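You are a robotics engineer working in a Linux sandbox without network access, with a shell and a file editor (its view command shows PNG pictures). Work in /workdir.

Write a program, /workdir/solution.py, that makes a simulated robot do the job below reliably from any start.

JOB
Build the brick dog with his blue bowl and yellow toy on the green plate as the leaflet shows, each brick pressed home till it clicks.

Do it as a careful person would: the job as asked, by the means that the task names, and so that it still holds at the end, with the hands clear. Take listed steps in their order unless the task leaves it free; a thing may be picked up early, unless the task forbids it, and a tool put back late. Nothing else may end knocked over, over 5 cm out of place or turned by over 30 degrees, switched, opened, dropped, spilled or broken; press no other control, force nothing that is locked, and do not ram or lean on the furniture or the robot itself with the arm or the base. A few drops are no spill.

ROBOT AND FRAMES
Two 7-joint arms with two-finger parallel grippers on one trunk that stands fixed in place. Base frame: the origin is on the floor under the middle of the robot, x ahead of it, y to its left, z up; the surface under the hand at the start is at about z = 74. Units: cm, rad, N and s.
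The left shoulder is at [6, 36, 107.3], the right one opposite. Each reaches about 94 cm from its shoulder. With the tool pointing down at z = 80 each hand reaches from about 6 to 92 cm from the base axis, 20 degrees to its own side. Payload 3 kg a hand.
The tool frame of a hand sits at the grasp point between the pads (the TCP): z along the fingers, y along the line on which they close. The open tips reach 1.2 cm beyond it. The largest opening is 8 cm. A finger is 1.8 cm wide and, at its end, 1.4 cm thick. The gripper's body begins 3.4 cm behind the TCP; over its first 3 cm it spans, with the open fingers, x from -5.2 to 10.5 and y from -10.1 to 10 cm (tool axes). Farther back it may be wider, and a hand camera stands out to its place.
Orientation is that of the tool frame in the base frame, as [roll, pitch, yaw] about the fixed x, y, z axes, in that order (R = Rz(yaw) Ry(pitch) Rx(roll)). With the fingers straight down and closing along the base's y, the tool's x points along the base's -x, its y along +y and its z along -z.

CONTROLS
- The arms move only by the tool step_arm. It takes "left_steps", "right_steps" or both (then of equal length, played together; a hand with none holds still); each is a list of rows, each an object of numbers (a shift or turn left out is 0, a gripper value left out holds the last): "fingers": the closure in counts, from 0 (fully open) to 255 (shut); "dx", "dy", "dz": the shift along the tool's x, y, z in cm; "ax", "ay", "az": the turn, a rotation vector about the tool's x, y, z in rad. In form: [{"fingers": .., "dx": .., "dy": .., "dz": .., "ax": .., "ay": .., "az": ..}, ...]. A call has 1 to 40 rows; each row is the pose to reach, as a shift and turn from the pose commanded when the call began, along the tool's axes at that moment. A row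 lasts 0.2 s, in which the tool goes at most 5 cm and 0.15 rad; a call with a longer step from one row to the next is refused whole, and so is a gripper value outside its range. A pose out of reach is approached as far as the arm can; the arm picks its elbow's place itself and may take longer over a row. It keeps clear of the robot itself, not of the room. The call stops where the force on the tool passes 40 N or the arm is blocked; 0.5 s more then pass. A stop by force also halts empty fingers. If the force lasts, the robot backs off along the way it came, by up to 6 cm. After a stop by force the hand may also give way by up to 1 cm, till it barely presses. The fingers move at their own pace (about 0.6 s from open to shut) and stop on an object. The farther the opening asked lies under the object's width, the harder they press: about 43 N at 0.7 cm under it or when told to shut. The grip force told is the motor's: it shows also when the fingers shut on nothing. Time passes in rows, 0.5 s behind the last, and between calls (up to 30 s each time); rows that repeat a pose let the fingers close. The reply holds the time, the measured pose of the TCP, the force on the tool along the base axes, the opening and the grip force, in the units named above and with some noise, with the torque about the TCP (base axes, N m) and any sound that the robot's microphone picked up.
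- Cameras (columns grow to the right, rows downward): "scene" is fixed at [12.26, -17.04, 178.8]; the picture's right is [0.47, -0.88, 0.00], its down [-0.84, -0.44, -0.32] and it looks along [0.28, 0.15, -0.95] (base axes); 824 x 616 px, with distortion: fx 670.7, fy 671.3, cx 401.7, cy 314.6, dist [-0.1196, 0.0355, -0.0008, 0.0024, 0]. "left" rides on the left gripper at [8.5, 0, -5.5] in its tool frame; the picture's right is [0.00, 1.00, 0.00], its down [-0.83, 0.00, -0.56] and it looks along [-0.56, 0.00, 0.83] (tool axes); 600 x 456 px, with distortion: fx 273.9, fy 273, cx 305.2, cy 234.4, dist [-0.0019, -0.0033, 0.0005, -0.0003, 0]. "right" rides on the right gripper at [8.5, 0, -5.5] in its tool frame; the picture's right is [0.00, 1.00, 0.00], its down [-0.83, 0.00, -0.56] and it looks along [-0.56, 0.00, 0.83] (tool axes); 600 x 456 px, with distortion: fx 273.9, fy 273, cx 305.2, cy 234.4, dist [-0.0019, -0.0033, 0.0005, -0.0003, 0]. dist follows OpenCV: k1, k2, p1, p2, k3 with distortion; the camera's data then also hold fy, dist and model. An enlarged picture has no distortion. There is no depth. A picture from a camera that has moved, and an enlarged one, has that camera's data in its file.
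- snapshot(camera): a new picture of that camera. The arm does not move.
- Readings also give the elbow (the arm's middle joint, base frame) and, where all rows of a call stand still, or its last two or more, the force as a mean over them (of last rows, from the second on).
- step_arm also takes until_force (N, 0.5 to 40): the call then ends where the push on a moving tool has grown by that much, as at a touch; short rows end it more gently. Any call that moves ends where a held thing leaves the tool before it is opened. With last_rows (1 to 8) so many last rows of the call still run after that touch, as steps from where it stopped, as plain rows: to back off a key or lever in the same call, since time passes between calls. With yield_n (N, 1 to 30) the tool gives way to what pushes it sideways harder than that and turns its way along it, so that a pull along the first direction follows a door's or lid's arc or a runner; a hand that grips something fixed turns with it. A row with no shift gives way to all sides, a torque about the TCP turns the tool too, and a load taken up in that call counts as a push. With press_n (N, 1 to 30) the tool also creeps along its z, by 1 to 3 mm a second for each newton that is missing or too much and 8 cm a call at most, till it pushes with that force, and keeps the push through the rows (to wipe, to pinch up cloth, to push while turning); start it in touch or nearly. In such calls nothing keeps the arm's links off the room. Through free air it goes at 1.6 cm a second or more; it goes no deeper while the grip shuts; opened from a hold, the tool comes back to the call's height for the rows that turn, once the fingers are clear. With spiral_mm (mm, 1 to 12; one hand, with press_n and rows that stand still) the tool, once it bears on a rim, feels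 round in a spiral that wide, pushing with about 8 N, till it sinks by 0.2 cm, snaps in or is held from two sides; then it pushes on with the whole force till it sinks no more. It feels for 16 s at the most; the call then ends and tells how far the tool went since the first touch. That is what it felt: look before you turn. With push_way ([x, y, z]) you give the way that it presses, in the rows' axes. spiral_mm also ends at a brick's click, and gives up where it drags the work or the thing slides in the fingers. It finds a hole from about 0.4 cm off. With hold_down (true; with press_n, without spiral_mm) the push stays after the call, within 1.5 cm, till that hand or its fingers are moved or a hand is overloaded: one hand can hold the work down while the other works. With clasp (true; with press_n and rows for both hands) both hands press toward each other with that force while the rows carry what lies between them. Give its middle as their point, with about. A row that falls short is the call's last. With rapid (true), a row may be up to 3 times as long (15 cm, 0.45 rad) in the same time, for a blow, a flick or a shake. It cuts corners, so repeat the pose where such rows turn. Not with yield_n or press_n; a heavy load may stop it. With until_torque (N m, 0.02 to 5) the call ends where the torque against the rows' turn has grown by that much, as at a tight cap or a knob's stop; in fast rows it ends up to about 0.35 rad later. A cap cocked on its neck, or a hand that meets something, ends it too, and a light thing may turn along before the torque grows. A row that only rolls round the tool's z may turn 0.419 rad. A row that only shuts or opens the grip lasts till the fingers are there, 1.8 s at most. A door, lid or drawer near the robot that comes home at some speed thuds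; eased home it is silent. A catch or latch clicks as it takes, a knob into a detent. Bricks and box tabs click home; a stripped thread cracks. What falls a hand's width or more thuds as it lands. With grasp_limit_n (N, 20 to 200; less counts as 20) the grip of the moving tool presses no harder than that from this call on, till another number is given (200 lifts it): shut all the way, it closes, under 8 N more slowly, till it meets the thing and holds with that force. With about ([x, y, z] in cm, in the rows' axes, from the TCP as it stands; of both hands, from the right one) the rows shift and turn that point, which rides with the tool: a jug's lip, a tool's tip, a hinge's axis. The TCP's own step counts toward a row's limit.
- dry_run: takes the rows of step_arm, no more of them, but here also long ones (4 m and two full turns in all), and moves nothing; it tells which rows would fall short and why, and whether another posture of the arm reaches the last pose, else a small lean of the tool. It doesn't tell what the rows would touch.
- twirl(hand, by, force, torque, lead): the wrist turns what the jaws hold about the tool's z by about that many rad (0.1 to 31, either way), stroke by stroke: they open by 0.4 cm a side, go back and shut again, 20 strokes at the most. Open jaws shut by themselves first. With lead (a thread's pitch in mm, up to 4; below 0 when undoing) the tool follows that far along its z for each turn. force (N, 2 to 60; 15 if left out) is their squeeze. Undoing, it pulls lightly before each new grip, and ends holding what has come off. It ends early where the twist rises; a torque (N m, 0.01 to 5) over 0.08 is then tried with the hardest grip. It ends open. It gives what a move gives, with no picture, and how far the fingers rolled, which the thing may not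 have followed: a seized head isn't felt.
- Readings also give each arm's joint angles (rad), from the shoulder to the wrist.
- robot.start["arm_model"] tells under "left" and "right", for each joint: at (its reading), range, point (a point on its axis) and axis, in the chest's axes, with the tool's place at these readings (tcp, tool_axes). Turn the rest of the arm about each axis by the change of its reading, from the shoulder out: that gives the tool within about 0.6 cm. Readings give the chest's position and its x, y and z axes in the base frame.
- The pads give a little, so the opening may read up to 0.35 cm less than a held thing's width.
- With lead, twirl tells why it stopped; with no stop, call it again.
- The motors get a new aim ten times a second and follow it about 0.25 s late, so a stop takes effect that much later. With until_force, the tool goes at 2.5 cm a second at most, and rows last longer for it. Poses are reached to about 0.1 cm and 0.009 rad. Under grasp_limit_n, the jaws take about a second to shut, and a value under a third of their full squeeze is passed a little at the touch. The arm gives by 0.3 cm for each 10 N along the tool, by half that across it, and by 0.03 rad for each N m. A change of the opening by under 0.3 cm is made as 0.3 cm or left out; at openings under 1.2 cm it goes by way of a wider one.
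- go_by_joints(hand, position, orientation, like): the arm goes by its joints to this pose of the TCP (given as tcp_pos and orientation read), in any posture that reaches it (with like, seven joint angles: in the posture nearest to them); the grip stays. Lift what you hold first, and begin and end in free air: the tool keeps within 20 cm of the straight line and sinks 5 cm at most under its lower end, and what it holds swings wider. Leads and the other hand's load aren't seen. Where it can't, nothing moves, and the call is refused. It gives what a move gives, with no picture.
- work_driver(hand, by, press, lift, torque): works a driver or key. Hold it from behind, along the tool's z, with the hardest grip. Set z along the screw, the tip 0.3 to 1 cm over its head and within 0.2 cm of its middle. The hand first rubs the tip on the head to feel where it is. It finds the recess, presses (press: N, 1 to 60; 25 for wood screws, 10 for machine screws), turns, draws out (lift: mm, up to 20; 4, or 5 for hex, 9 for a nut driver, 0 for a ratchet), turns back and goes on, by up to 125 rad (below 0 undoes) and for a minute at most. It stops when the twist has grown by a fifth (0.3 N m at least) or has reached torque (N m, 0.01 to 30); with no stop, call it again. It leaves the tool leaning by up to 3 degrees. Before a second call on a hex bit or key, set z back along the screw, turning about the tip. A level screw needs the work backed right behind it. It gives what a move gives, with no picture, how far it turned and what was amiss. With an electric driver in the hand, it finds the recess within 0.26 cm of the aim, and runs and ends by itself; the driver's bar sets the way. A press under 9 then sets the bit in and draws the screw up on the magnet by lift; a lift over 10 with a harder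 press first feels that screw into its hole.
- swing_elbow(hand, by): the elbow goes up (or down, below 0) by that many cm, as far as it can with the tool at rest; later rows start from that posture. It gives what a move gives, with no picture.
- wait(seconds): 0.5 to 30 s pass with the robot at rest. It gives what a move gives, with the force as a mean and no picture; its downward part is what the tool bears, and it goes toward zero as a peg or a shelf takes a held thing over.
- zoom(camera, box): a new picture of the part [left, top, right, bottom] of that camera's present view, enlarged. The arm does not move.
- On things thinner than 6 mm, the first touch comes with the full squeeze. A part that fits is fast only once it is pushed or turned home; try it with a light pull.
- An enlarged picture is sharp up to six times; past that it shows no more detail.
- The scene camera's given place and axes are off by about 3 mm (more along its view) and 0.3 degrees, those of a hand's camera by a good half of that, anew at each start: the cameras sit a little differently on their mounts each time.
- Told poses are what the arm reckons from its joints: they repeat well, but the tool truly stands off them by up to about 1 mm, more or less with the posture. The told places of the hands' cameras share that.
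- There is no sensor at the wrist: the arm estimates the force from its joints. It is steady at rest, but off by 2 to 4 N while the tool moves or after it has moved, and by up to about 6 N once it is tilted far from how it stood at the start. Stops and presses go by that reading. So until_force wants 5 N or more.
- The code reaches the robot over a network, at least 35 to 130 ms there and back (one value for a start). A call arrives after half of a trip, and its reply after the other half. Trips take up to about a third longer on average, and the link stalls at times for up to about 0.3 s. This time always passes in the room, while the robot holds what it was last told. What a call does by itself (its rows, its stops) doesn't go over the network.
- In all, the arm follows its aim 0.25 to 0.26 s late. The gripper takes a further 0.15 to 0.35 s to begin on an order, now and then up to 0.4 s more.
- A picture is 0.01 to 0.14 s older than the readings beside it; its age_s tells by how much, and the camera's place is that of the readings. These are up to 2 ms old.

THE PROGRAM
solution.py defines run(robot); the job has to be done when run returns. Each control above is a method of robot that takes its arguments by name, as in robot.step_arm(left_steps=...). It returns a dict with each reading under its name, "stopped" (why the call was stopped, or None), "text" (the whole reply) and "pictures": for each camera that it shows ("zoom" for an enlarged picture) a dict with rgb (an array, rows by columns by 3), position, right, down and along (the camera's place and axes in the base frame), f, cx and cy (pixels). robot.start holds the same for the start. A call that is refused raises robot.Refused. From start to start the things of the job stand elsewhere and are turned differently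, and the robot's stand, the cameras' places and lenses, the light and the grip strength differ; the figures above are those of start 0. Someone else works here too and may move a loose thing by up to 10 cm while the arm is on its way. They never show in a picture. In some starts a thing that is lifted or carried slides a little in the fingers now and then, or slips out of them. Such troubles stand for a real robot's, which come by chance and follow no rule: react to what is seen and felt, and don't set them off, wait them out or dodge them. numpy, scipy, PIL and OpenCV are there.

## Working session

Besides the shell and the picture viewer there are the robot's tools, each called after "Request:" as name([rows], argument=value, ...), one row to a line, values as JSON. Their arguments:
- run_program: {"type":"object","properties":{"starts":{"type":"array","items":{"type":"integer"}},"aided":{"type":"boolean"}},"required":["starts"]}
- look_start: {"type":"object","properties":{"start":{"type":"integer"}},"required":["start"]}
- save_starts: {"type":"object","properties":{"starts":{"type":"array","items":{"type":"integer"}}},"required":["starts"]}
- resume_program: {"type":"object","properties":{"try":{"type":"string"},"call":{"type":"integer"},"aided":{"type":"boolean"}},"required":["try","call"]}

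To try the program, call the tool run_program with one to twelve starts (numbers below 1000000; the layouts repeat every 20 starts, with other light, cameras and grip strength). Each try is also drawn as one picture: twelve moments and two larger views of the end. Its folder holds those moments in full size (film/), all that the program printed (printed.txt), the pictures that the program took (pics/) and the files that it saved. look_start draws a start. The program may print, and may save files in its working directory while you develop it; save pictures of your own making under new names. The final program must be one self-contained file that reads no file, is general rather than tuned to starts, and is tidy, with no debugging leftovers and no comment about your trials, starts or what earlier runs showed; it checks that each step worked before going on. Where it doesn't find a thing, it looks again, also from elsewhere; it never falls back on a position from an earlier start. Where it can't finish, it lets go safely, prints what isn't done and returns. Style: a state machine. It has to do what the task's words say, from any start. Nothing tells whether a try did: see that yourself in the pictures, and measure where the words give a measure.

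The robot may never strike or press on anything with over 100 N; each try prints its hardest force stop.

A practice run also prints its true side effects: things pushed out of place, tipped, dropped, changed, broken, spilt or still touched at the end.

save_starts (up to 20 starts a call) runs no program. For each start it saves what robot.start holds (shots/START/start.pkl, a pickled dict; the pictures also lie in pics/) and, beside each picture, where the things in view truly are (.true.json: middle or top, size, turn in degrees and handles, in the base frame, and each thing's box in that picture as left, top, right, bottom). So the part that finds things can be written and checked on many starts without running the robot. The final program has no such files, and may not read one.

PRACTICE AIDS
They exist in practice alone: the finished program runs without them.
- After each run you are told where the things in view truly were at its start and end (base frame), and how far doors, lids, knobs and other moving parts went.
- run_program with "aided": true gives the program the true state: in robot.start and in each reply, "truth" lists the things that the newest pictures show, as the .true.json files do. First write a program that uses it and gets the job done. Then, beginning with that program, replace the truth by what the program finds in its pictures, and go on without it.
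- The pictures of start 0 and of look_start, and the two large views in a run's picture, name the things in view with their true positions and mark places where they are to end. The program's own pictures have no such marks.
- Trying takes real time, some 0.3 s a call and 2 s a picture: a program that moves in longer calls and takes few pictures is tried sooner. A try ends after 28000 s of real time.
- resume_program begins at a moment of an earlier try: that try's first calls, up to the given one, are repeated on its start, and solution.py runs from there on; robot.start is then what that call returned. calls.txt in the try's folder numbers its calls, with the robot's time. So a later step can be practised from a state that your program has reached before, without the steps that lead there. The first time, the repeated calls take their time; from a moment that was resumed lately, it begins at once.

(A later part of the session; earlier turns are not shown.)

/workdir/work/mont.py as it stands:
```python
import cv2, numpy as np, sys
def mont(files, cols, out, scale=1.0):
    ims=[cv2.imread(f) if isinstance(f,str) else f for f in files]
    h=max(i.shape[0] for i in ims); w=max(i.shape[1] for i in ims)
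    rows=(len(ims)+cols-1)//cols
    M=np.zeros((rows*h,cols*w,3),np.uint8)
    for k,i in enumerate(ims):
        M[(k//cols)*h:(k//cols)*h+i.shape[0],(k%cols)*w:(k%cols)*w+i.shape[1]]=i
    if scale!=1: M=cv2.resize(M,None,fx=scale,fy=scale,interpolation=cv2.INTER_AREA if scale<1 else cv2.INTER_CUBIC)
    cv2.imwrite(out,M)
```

View /workdir/work/m1.png

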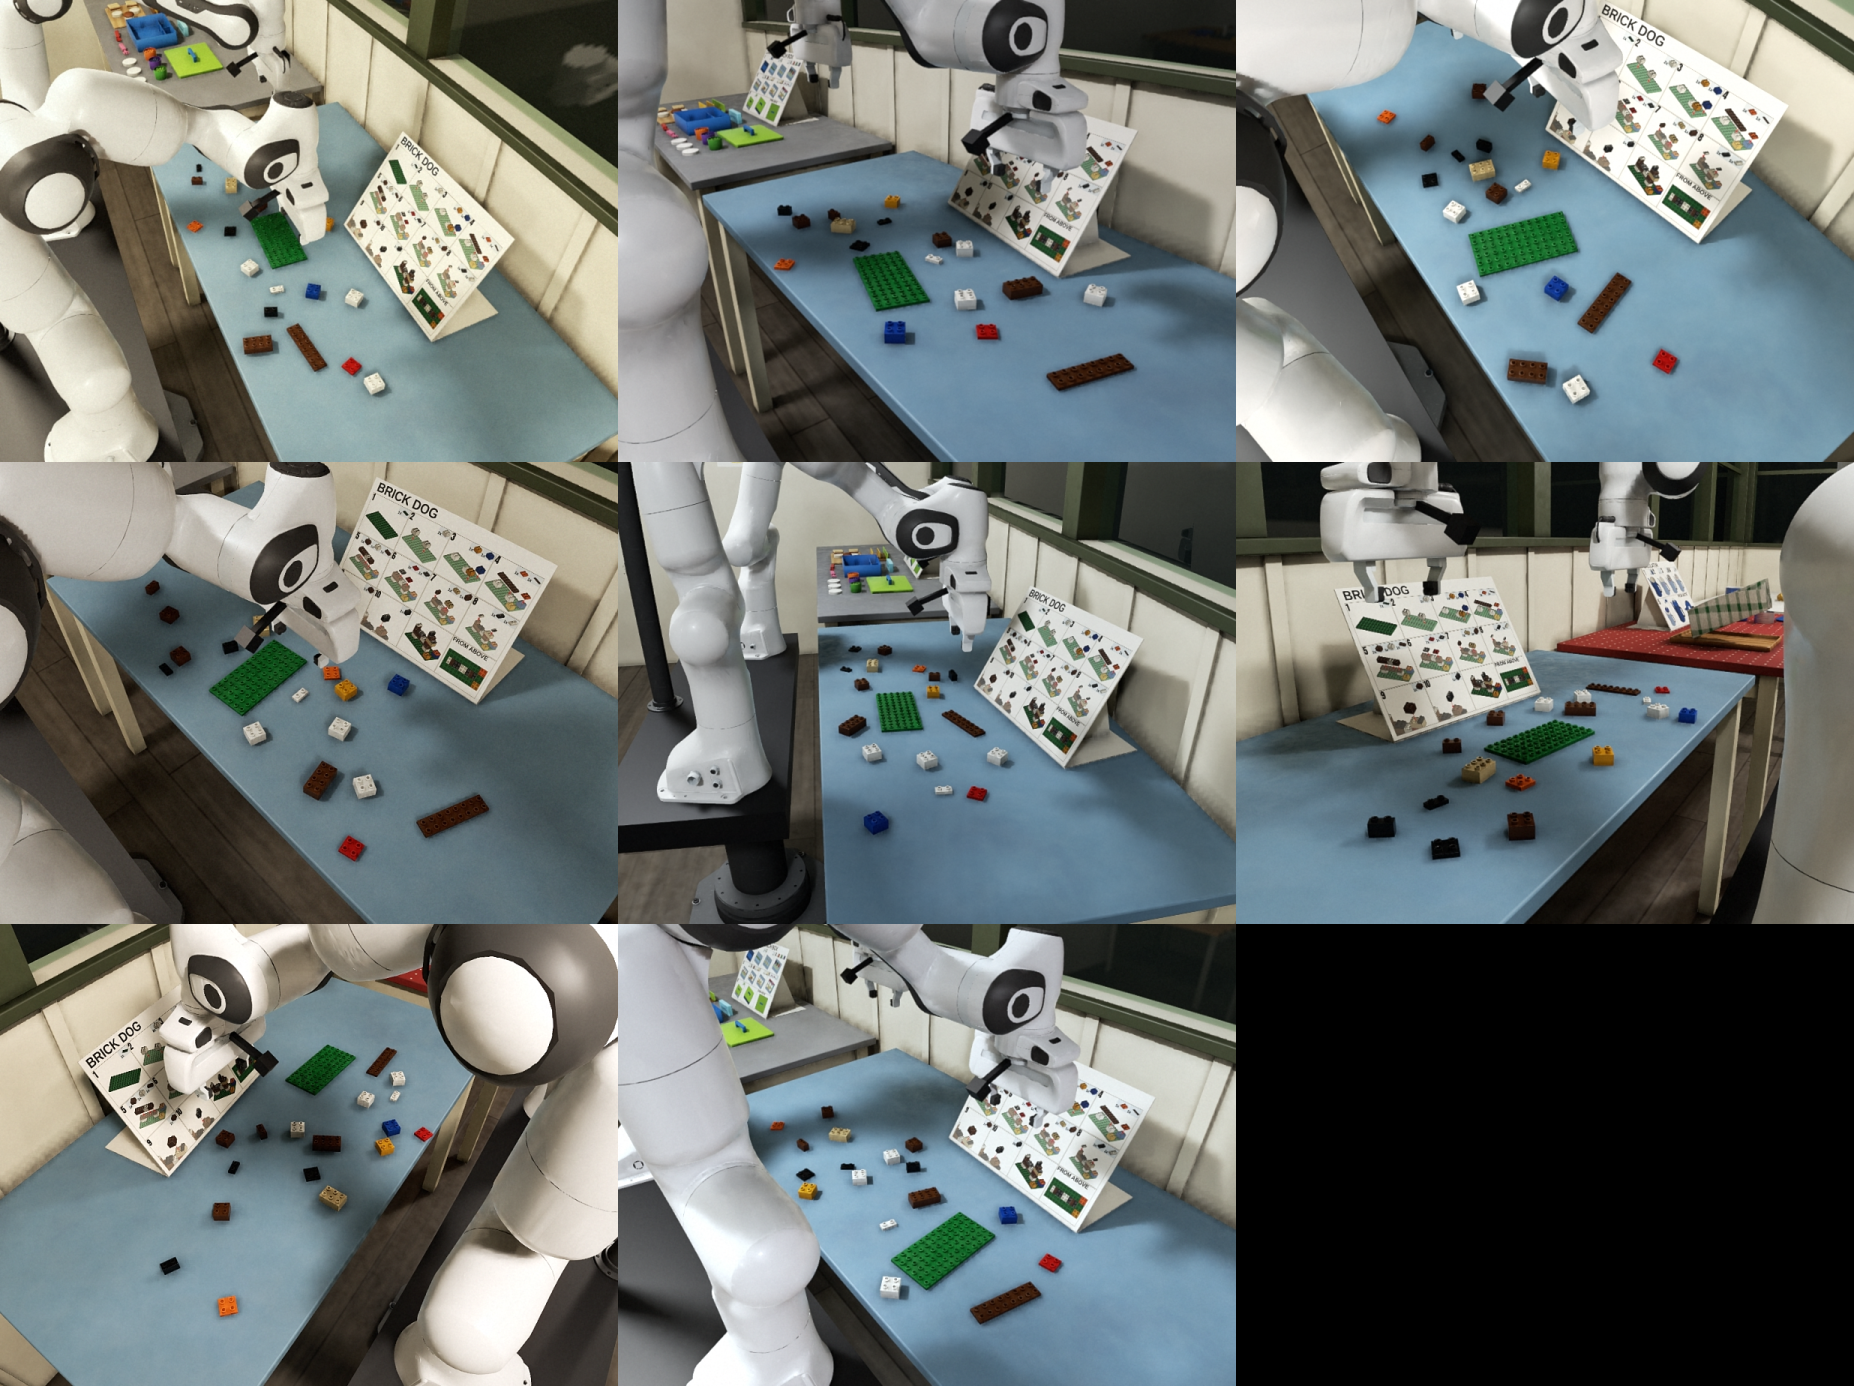

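View /workdir/work/m2.png

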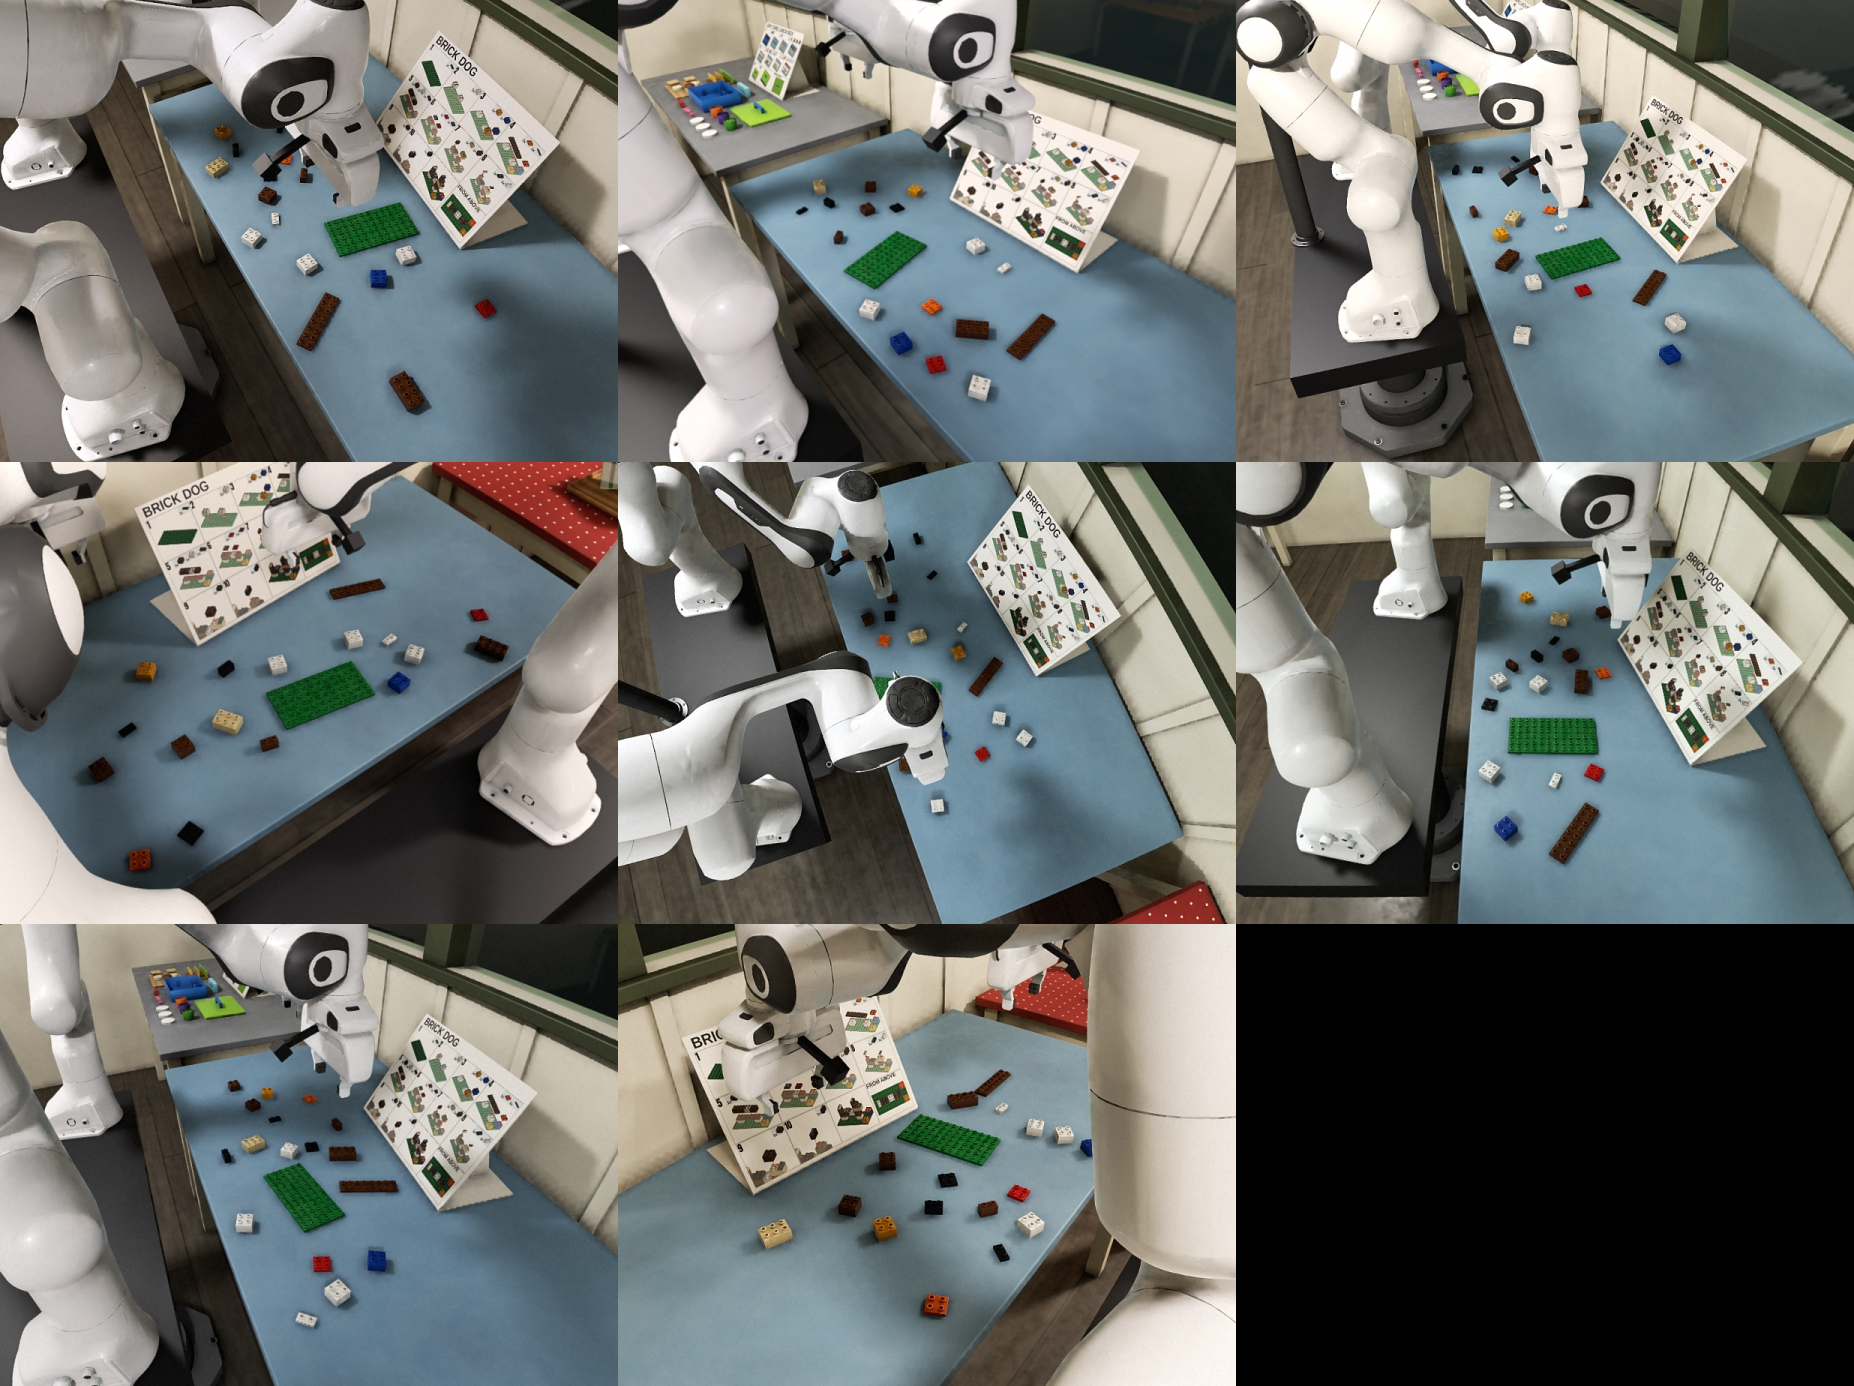

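```bash
cd /workdir; cat > solution.py <<'E'
import numpy as np, cv2, time
from scipy.spatial.transform import Rotation as Rot

def pose(r,h):
    return np.array(r[h+'_tcp_pos'],float), Rot.from_euler('xyz',r[h+'_orientation']).as_matrix()
def rows_to(r,h,p1,R1,fingers=None):
    p0,R0=pose(r,h)
    d=R0.T@(np.array(p1)-p0); w=Rot.from_matrix(R0.T@R1).as_rotvec()
    n=int(max(1,np.ceil(np.linalg.norm(d)/4),np.ceil(np.linalg.norm(w)/0.13)))
    out=[]
    for k in range(1,n+1):
        a=k/n
        row=dict(zip(['dx','dy','dz','ax','ay','az'],map(float,np.r_[d*a,w*a])))
        if fingers is not None: row['fingers']=fingers
        out.append(row)
    return out
def Rdown(yaw): return Rot.from_euler('xyz',[np.pi,0,np.pi+yaw]).as_matrix()
def run(robot):
    r=robot.start
    r=robot.step_arm(left_steps=rows_to(r,'left',[45,45,110],Rdown(0)))
    print(r['text']); print(r.keys(), r['pictures'].keys())
    r=robot.step_arm(right_steps=rows_to(r,'right',[56,-10,108],Rdown(0)@Rot.from_rotvec([0,-0.25,0]).as_matrix()))
    print(r['text']); print(r.keys(), r['pictures'].keys())
    r=robot.snapshot(camera='right')
    print(r['text']); print(r.keys(), r['pictures'].keys())
    t=time.time()
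    z=robot.zoom(camera='right',box=[150,100,450,328])
    print(z['text'],time.time()-t); print({k:(v if k!='rgb' else v.shape) for k,v in z['pictures']['zoom'].items()})
    z=robot.zoom(camera='right',box=[250,200,350,276])
    print(z['text']); print({k:(v if k!='rgb' else v.shape) for k,v in z['pictures']['zoom'].items()})
    z=robot.zoom(camera='right',box=[250,200,350,300])
    print(z['text']); print({k:(v if k!='rgb' else v.shape) for k,v in z['pictures']['zoom'].items()})
    z=robot.snapshot(camera='scene')
    z=robot.zoom(camera='scene',box=[320,0,640,240])
    print(z['text']); print({k:(v if k!='rgb' else v.shape) for k,v in z['pictures']['zoom'].items()})
E
```

```text
(no output)
```

Request:
run_program(starts=[0])

```text
start 0: the program ran to its end; ended at 6 s after 8 calls; force stops 0; side effects: none; picture: runs/002_start0/film.png
truly, at the start (base frame, cm): green base plate middle [41.6, -19.8, 74.5], turned 94.0 degrees; white two-by-two brick middle [30.9, -26.1, 75.2], turned 114.0 degrees; white two-by-two brick middle [56.5, 4.5, 75.2], turned -66.0 degrees; blue two-by-two brick middle [35.7, -35.5, 75.2], turned -54.0 degrees; yellow two-by-two brick middle [33.8, 7.5, 75.2], turned 35.0 degrees; brown two-by-eight building plate middle [30.3, -14.6, 74.5], turned -77.0 degrees; orange two-by-two building plate middle [46.5, 36.8, 74.5], turned -29.0 degrees; brown two-by-four brick middle [52.7, -41.0, 75.2], turned -22.0 degrees; white two-by-two brick middle [51.1, -16.7, 75.2], turned 38.0 degrees; brown two-by-two brick middle [51.8, 28.8, 75.2], turned -171.0 degrees; black two-by-two building plate middle [30.4, 38.4, 74.5], turned -2.0 degrees; red two-by-two building plate middle [69.3, -21.3, 74.5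], turned -107.0 degrees; brown one-by-two brick middle [36.9, 15.8, 75.2], turned 15.0 degrees; beige two-by-three brick middle [55.3, 12.1, 75.2], turned 47.0 degrees; white one-by-two building plate middle [63.8, -30.5, 74.5], turned 99.0 degrees; black one-by-two building plate middle [56.4, 21.2, 74.5], turned 36.0 degrees
truly, at the end (base frame, cm): green base plate middle [41.6, -19.8, 74.5], turned 94.0 degrees; white two-by-two brick middle [30.9, -26.1, 75.2], turned 114.0 degrees; white two-by-two brick middle [56.5, 4.5, 75.2], turned -66.0 degrees; yellow two-by-two brick middle [33.8, 7.5, 75.2], turned 35.0 degrees; brown two-by-eight building plate middle [30.3, -14.6, 74.5], turned -77.0 degrees; orange two-by-two building plate middle [46.5, 36.8, 74.5], turned -29.0 degrees; brown two-by-four brick middle [52.7, -41.0, 75.2], turned -22.0 degrees; white two-by-two brick middle [51.1, -16.7, 75.2], turned 38.0 degrees; brown two-by-two brick middle [51.8, 28.8, 75.2], turned -171.0 degrees; black two-by-two building plate middle [30.4, 38.4, 74.5], turned -2.0 degrees; red two-by-two building plate middle [69.3, -21.3, 74.5], turned -107.0 degrees; brown one-by-two brick middle [36.9, 15.8, 75.2], turned 15.0 degrees; beige two-by-three brick middle [55.3, 12.1, 75.2], turned 47.0 degrees; white one-by-two building plate middle [63.8, -30.5, 74.5], turned 99.0 degrees; black one-by-two building plate middle [56.4, 21.2, 74.5], turned 36.0 degrees; brown two-by-two brick middle [44.1, 6.1, 75.2], turned 61.0 degrees
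on: [3.141, 0.0, -3.14]
left_wrist_force: [0.8, -1.0, -0.5]
left_wrist_torque: [0.18, 0.06, 0.19]
left_opening: 8.0
left_finger_force: 0.1
left_joint angles: [-0.066, -0.476, -0.143, 2.473, -0.072, 1.143, -0.162]
left_elbow: [-1.3, 36.69, 139.11]
right_tcp_pos: [56.01, -9.92, 107.97]
right_orientation: [-3.136, 0.248, -3.138]
right_wrist_force: [-0.4, -1.4, 1.2]
right_wrist_torque: [0.08, 0.08, 0.28]
right_opening: 8.0
right_finger_force: 0.1
right_joint angles: [0.162, -0.063, 0.34, 2.182, -0.14, 0.81, 0.588]
right_elbow: [11.18, -32.29, 139.29]
right joints allow a turn about the tool's z of: [1.396, -4.189]
chest position: [0.03, -0.03, 107.32]
chest axes: [[1.0, 0.0, -0.0001], [0.0, 1.0, 0.0002], [0.0001, -0.0002, 1.0]]
dict_keys(['stopped', 'text', 't', 'left_tcp_pos', 'left_orientation', 'left_wrist_force', 'left_wrist_torque', 'left_opening', 'left_finger_force', 'left_joint angles', 'left_elbow', 'right_tcp_pos', 'right_orientation', 'right_wrist_force', 'right_wrist_torque', 'right_opening', 'right_finger_force', 'right_joint angles', 'right_elbow', "right joints allow a turn about the tool's z of", 'chest position', 'chest axes', 'pictures']) dict_keys([])
taken
dict_keys(['stopped', 'text', 'taken', 'pictures']) dict_keys(['right'])
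1.98 times; it has an f, cx and cy of its own 0.7744424343109131
{'position': array([ 46.33,  -9.93, 111.19]), 'right': array([-0.0036,  1.    , -0.0034]), 'down': array([0.6642, 0.0049, 0.7475]), 'along': array([ 7.476e-01,  5.000e-04, -6.642e-01]), 'f': 541.4, 'cx': 310.0, 'cy': 267.3, 'age_s': 0.12, 'rgb': (453, 600, 3)}
5.94 times; it has an f, cx and cy of its own
{'position': array([ 46.33,  -9.96, 111.19]), 'right': array([-0.0036,  1.    , -0.0031]), 'down': array([0.6642, 0.0047, 0.7475]), 'along': array([ 7.475e-01,  7.000e-04, -6.643e-01]), 'f': 1627.6, 'cx': 330.9, 'cy': 205.0, 'age_s': 0.123, 'rgb': (453, 600, 3)}
4.52 times; it has an f, cx and cy of its own
{'position': array([ 46.33,  -9.99, 111.18]), 'right': array([-0.0035,  1.    , -0.0028]), 'down': array([0.6643, 0.0044, 0.7475]), 'along': array([ 0.7475,  0.0008, -0.6643]), 'f': 1236.9, 'cx': 323.4, 'cy': 155.8, 'age_s': 0.126, 'rgb': (453, 600, 3)}
2.44 times; it has an f, cx and cy of its own
{'position': array([ 12.26, -17.04, 178.8 ]), 'right': array([ 0.4665, -0.8845,  0.    ]), 'down': array([-0.8377, -0.4418, -0.3212]), 'along': array([ 0.2841,  0.1498, -0.947 ]), 'f': 1635.1, 'cx': 214.0, 'cy': 795.2, 'age_s': 0.1, 'rgb': (613, 824, 3)}
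```

```bash
cd /workdir; ls -R runs/002_start0; cat runs/002_start0/calls.txt; head -30 runs/002_start0/printed.txt
```

```text
runs/002_start0:
calls.txt
film
film.png
pics
printed.txt
solution.py

runs/002_start0/film:
00_0s.png
01_0s.png
02_6s.png
03_6s.png
04_6s.png
05_6s.png
06_6s.png
07_6s.png
08_6s.png
09_6s.png
10_6s.png
11_6s.png

runs/002_start0/pics:
000_left.json
000_left.png
000_right.json
000_right.png
000_scene.json
000_scene.png
004_right.json
004_right.png
005_zoom.json
005_zoom.png
006_zoom.json
006_zoom.png
007_zoom.json
007_zoom.png
008_scene.json
008_scene.png
009_zoom.json
009_zoom.png
1 3.3 s step_arm
2 5.5 s step_arm
3 5.6 s snapshot
4 5.6 s zoom
5 5.7 s zoom
6 5.8 s zoom
7 5.8 s snapshot
8 5.9 s zoom
t: 3.3
left_tcp_pos: [45.11, 44.91, 109.95]
left_orientation: [3.141, 0.0, -3.14]
left_wrist_force: [-0.1, -1.8, -0.5]
left_wrist_torque: [0.21, -0.04, 0.2]
left_opening: 8.0
left_finger_force: 0.1
left_joint angles: [-0.066, -0.476, -0.143, 2.471, -0.072, 1.143, -0.162]
left_elbow: [-1.3, 36.69, 139.11]
right_tcp_pos: [55.75, -38.04, 103.17]
right_orientation: [-3.142, 0.0, -3.142]
right_wrist_force: [0.5, -0.8, 0.0]
right_wrist_torque: [0.03, 0.11, 0.07]
right_opening: 8.0
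right_finger_force: 0.0
right_joint angles: [-0.058, -0.101, 0.017, 2.295, 0.002, 0.948, -0.044]
right_elbow: [11.0, -36.1, 139.6]
left joints allow a turn about the tool's z of: [4.363, -3.316]
chest position: [0.01, -0.01, 107.32]
chest axes: [[1.0, 0.0, 0.0001], [0.0, 1.0, 0.0], [-0.0001, 0.0, 1.0]]
dict_keys(['stopped', 'text', 't', 'left_tcp_pos', 'left_orientation', 'left_wrist_force', 'left_wrist_torque', 'left_opening', 'left_finger_force', 'left_joint angles', 'left_elbow', 'right_tcp_pos', 'right_orientation', 'right_wrist_force', 'right_wrist_torque', 'right_opening', 'right_finger_force', 'right_joint angles', 'right_elbow', "left joints allow a turn about the tool's z of", 'chest position', 'chest axes', 'pictures']) dict_keys([])
t: 5.5
left_tcp_pos: [45.12, 44.9, 109.96]
left_orientation: [3.141, 0.0, -3.14]
left_wrist_force: [0.8, -1.0, -0.5]
left_wrist_torque: [0.18, 0.06, 0.19]
left_opening: 8.0
left_finger_force: 0.1
left_joint angles: [-0.066, -0.476, -0.143, 2.473, -0.072, 1.143, -0.162]
left_elbow: [-1.3, 36.69, 139.11]
```

View /workdir/runs/002_start0/pics/009_zoom.png

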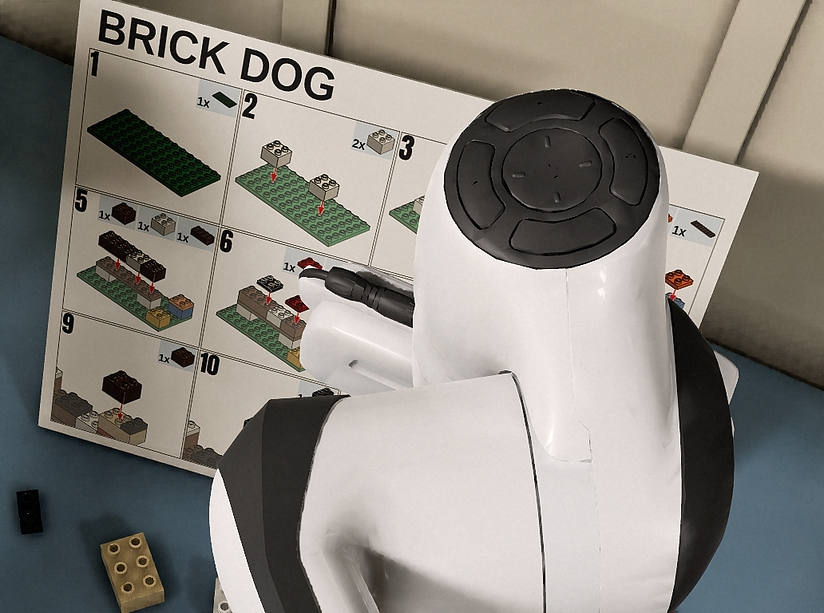

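View /workdir/runs/002_start0/pics/004_right.png

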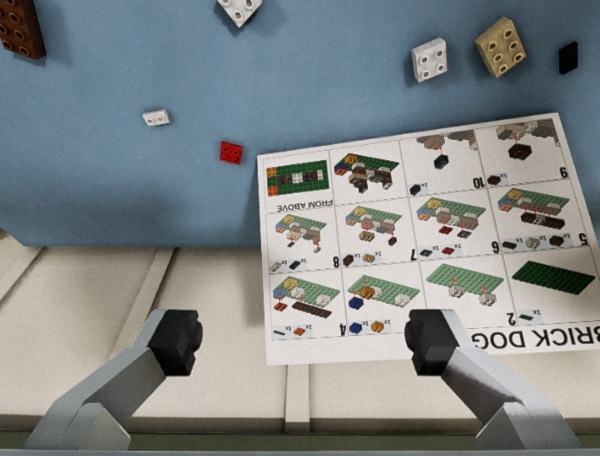

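```bash
cd /workdir; python3 - <<'E'
s=open('solution.py').read()
s=s[:s.index('def run')]+'''
def proj(p,X):
    d=np.array(X)-p['position']
    z=d@p['along']
    return np.array([p['cx']+p['f']*(d@p['right'])/z,p['cy']+p['f']*(d@p['down'])/z])
def run(robot):
    r=robot.start
    r=robot.step_arm(left_steps=rows_to(r,'left',[45,45,110],Rdown(0)))
    r=robot.step_arm(right_steps=rows_to(r,'right',[58,1,104],Rdown(0)@Rot.from_rotvec([0,-0.55,0]).as_matrix()))
    robot.wait(seconds=1)
    p=robot.snapshot(camera='right')['pictures']['right']
    cv2.imwrite('full.png',p['rgb'][...,::-1])
    k=0
    for y in range(40,320,60):
        for x in range(90,500,80):
            z=robot.zoom(camera='right',box=[x,y,x+100,y+76])['pictures']['zoom']
            np.savez(f'z{k}.npz',**z);k+=1
'''
open('solution.py','w').write(s)
E
```

```text
(no output)
```

Request:
run_program(starts=[0])

```text
start 0: the program ran to its end; ended at 10 s after 34 calls; force stops 0; side effects: none; picture: runs/003_start0/film.png
truly, at the start (base frame, cm): green base plate middle [41.6, -19.8, 74.5], turned 94.0 degrees; white two-by-two brick middle [30.9, -26.1, 75.2], turned 114.0 degrees; white two-by-two brick middle [56.5, 4.5, 75.2], turned -66.0 degrees; blue two-by-two brick middle [35.7, -35.5, 75.2], turned -54.0 degrees; yellow two-by-two brick middle [33.8, 7.5, 75.2], turned 35.0 degrees; brown two-by-eight building plate middle [30.3, -14.6, 74.5], turned -77.0 degrees; orange two-by-two building plate middle [46.5, 36.8, 74.5], turned -29.0 degrees; brown two-by-four brick middle [52.7, -41.0, 75.2], turned -22.0 degrees; white two-by-two brick middle [51.1, -16.7, 75.2], turned 38.0 degrees; brown two-by-two brick middle [51.8, 28.8, 75.2], turned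 -171.0 degrees; black two-by-two building plate middle [30.4, 38.4, 74.5], turned -2.0 degrees; red two-by-two building plate middle [69.3, -21.3, 74.5], turned -107.0 degrees; brown one-by-two brick middle [36.9, 15.8, 75.2], turned 15.0 degrees; beige two-by-three brick middle [55.3, 12.1, 75.2], turned 47.0 degrees; white one-by-two building plate middle [63.8, -30.5, 74.5], turned 99.0 degrees; black one-by-two building plate middle [56.4, 21.2, 74.5], turned 36.0 degrees
truly, at the end (base frame, cm): green base plate middle [41.6, -19.8, 74.5], turned 94.0 degrees; white two-by-two brick middle [30.9, -26.1, 75.2], turned 114.0 degrees; white two-by-two brick middle [56.5, 4.5, 75.2], turned -66.0 degrees; yellow two-by-two brick middle [33.8, 7.5, 75.2], turned 35.0 degrees; brown two-by-eight building plate middle [30.3, -14.6, 74.5], turned -77.0 degrees; orange two-by-two building plate middle [46.5, 36.8, 74.5], turned -29.0 degrees; brown two-by-two brick middle [51.8, 28.8, 75.2], turned -171.0 degrees; black two-by-two building plate middle [30.4, 38.4, 74.5], turned -2.0 degrees; red two-by-two building plate middle [69.3, -21.3, 74.5], turned -107.0 degrees; brown one-by-two brick middle [36.9, 15.8, 75.2], turned 15.0 degrees; beige two-by-three brick middle [55.3, 12.1, 75.2], turned 47.0 degrees; white one-by-two building plate middle [63.8, -30.5, 74.5], turned 99.0 degrees; black one-by-two building plate middle [56.4, 21.2, 74.5], turned 36.0 degrees; brown two-by-two brick middle [44.1, 6.1, 75.2], turned 61.0 degrees; black one-by-two brick middle [31.8, -1.5, 75.2], turned 60.0 degrees; leaflet middle [75.7, 5.0, 87.3], turned -81.0 degrees
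```

```bash
cd /workdir; ls runs/003_start0 | head -50
```

```text
calls.txt
film
film.png
full.png
pics
printed.txt
solution.py
z0.npz
z1.npz
z10.npz
z11.npz
z12.npz
z13.npz
z14.npz
z15.npz
z16.npz
z17.npz
z18.npz
z19.npz
z2.npz
z20.npz
z21.npz
z22.npz
z23.npz
z24.npz
z25.npz
z26.npz
z27.npz
z28.npz
z29.npz
z3.npz
z4.npz
z5.npz
z6.npz
z7.npz
z8.npz
z9.npz
```

View /workdir/runs/003_start0/full.png

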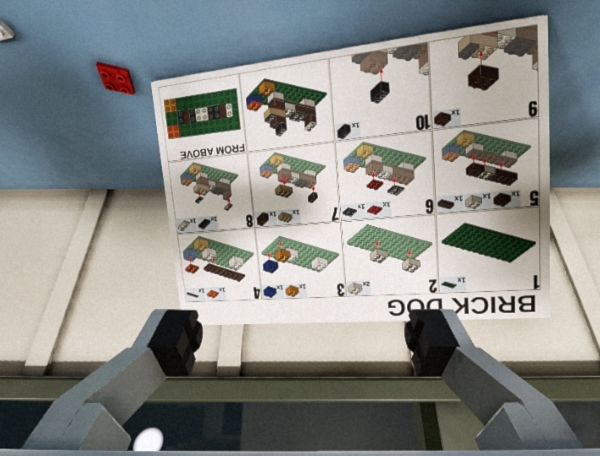

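```bash
cd /workdir/work; cat > stitch.py <<'E'
import numpy as np, cv2
# corners in full picture: page TL,TR,BR,BL
src=np.float32([[550,318],[184,324],[152,81],[548,15]])
W,H=2520,1782
Hm=cv2.getPerspectiveTransform(np.float32([[0,0],[W,0],[W,H],[0,H]]),src)
K=np.array([[273.9,0,305.2],[0,273.0,234.4],[0,0,1]])
acc=np.zeros((H,W,3));wt=np.zeros((H,W))
for k in range(30):
    z=np.load(f'../runs/003_start0/z{k}.npz')
    Kz=np.array([[z['f'],0,z['cx']],[0,z['f'],z['cy']],[0,0,1]])
    M=Kz@np.linalg.inv(K)@Hm
    im=z['rgb'].astype(np.float32)
    im*=220/np.percentile(im.mean(2),90)
    h,w=im.shape[:2]
    yy,xx=np.mgrid[:h,:w]
    wgt=(np.minimum(np.minimum(xx,w-1-xx),np.minimum(yy,h-1-yy))/50.).astype(np.float32)**4
    a=cv2.warpPerspective(im,M,(W,H),flags=cv2.WARP_INVERSE_MAP|cv2.INTER_CUBIC)
    b=cv2.warpPerspective(wgt,M,(W,H),flags=cv2.WARP_INVERSE_MAP)
    acc+=a*b[...,None];wt+=b
out=np.clip(acc/np.maximum(wt,1e-9)[...,None],0,255).astype(np.uint8)
out=(255*(out/255.)**0.7).astype(np.uint8)
cv2.imwrite('leaflet.png',out[...,::-1])
cv2.imwrite('leaflet_s.png',cv2.resize(out[...,::-1],None,fx=.7,fy=.7,interpolation=cv2.INTER_AREA))
E
python3 stitch.py
```

```text
(no output)
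```

View /workdir/work/leaflet_s.png

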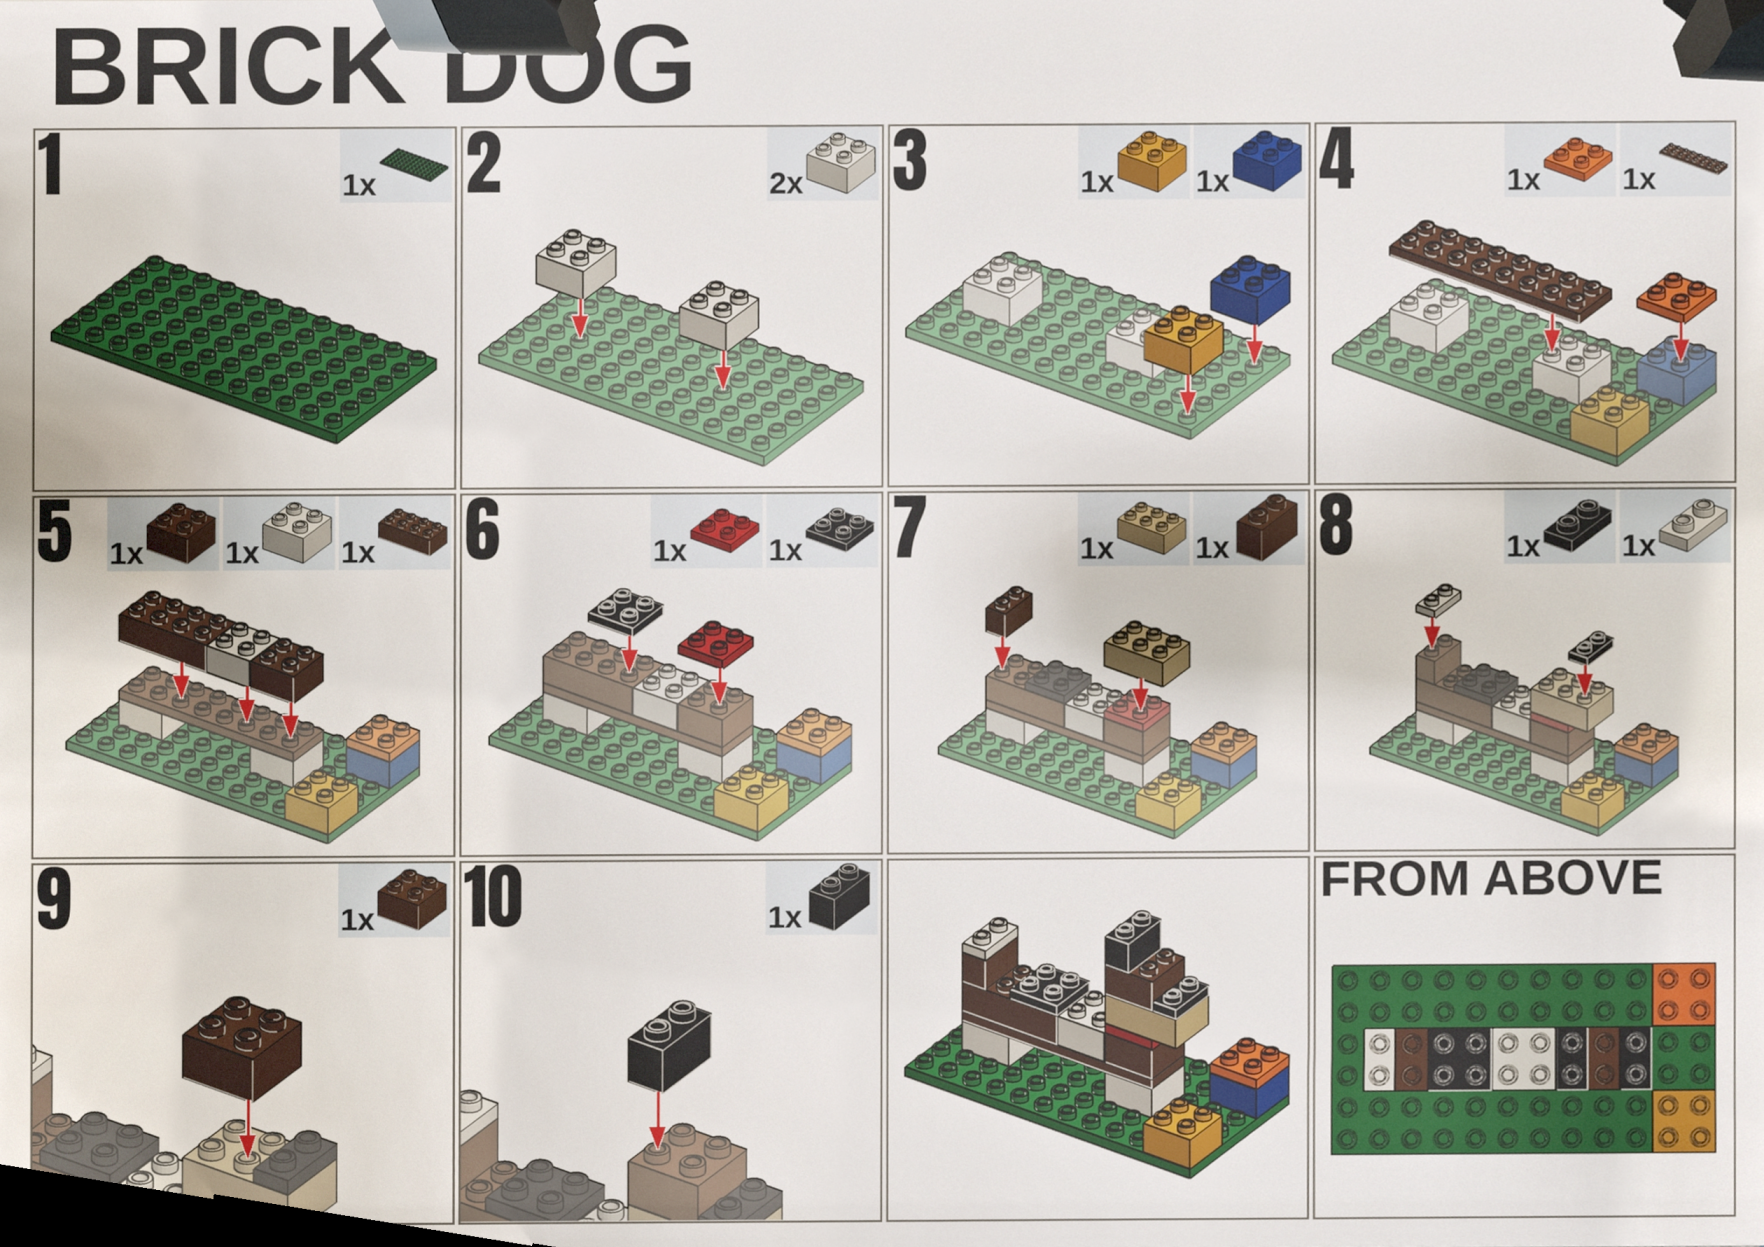

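```bash
cd /workdir
cd work; cat > chkleaf.py <<'E'
import cv2,numpy as np,pickle
from mont import mont
ref=cv2.resize(cv2.imread('leaflet.png'),(630,445),interpolation=cv2.INTER_AREA)
sift=cv2.SIFT_create(contrastThreshold=0.01)
refs=[]
outs=[]
for i in range(20):
    best=None
    for cam in ['scene','left','right']:
        im=cv2.imread(f'../shots/{i}/pics/000_{cam}.png'); im=cv2.resize(im,None,fx=2,fy=2,interpolation=cv2.INTER_CUBIC)
        k2,d2=sift.detectAndCompute(im,None)
        for sx,sy in [(1,1),(.6,1),(1,.6)]:
            r=cv2.resize(ref,None,fx=sx,fy=sy,interpolation=cv2.INTER_AREA)
            k1,d1=sift.detectAndCompute(r,None)
            m=[a for a,b in cv2.BFMatcher().knnMatch(d1,d2,k=2) if a.distance<0.8*b.distance]
            if len(m)<8: continue
            H,inl=cv2.findHomography(np.float32([np.array(k1[a.queryIdx].pt)/[sx,sy] for a in m]),np.float32([k2[a.trainIdx].pt for a in m]),cv2.RANSAC,4)
            if H is None: continue
            n=inl.sum()*(3 if cam=='scene' else 1)
            if best is None or n>best[0]: best=(n,cv2.warpPerspective(im,H,(630,445),flags=cv2.WARP_INVERSE_MAP))
    o=best[1][170:,300:].copy(); cv2.putText(o,str(i),(5,25),0,1,(0,0,255),2); outs.append(o)
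mont(outs,5,'m0.png')
E
python3 chkleaf.py
```

```text
(no output)
```

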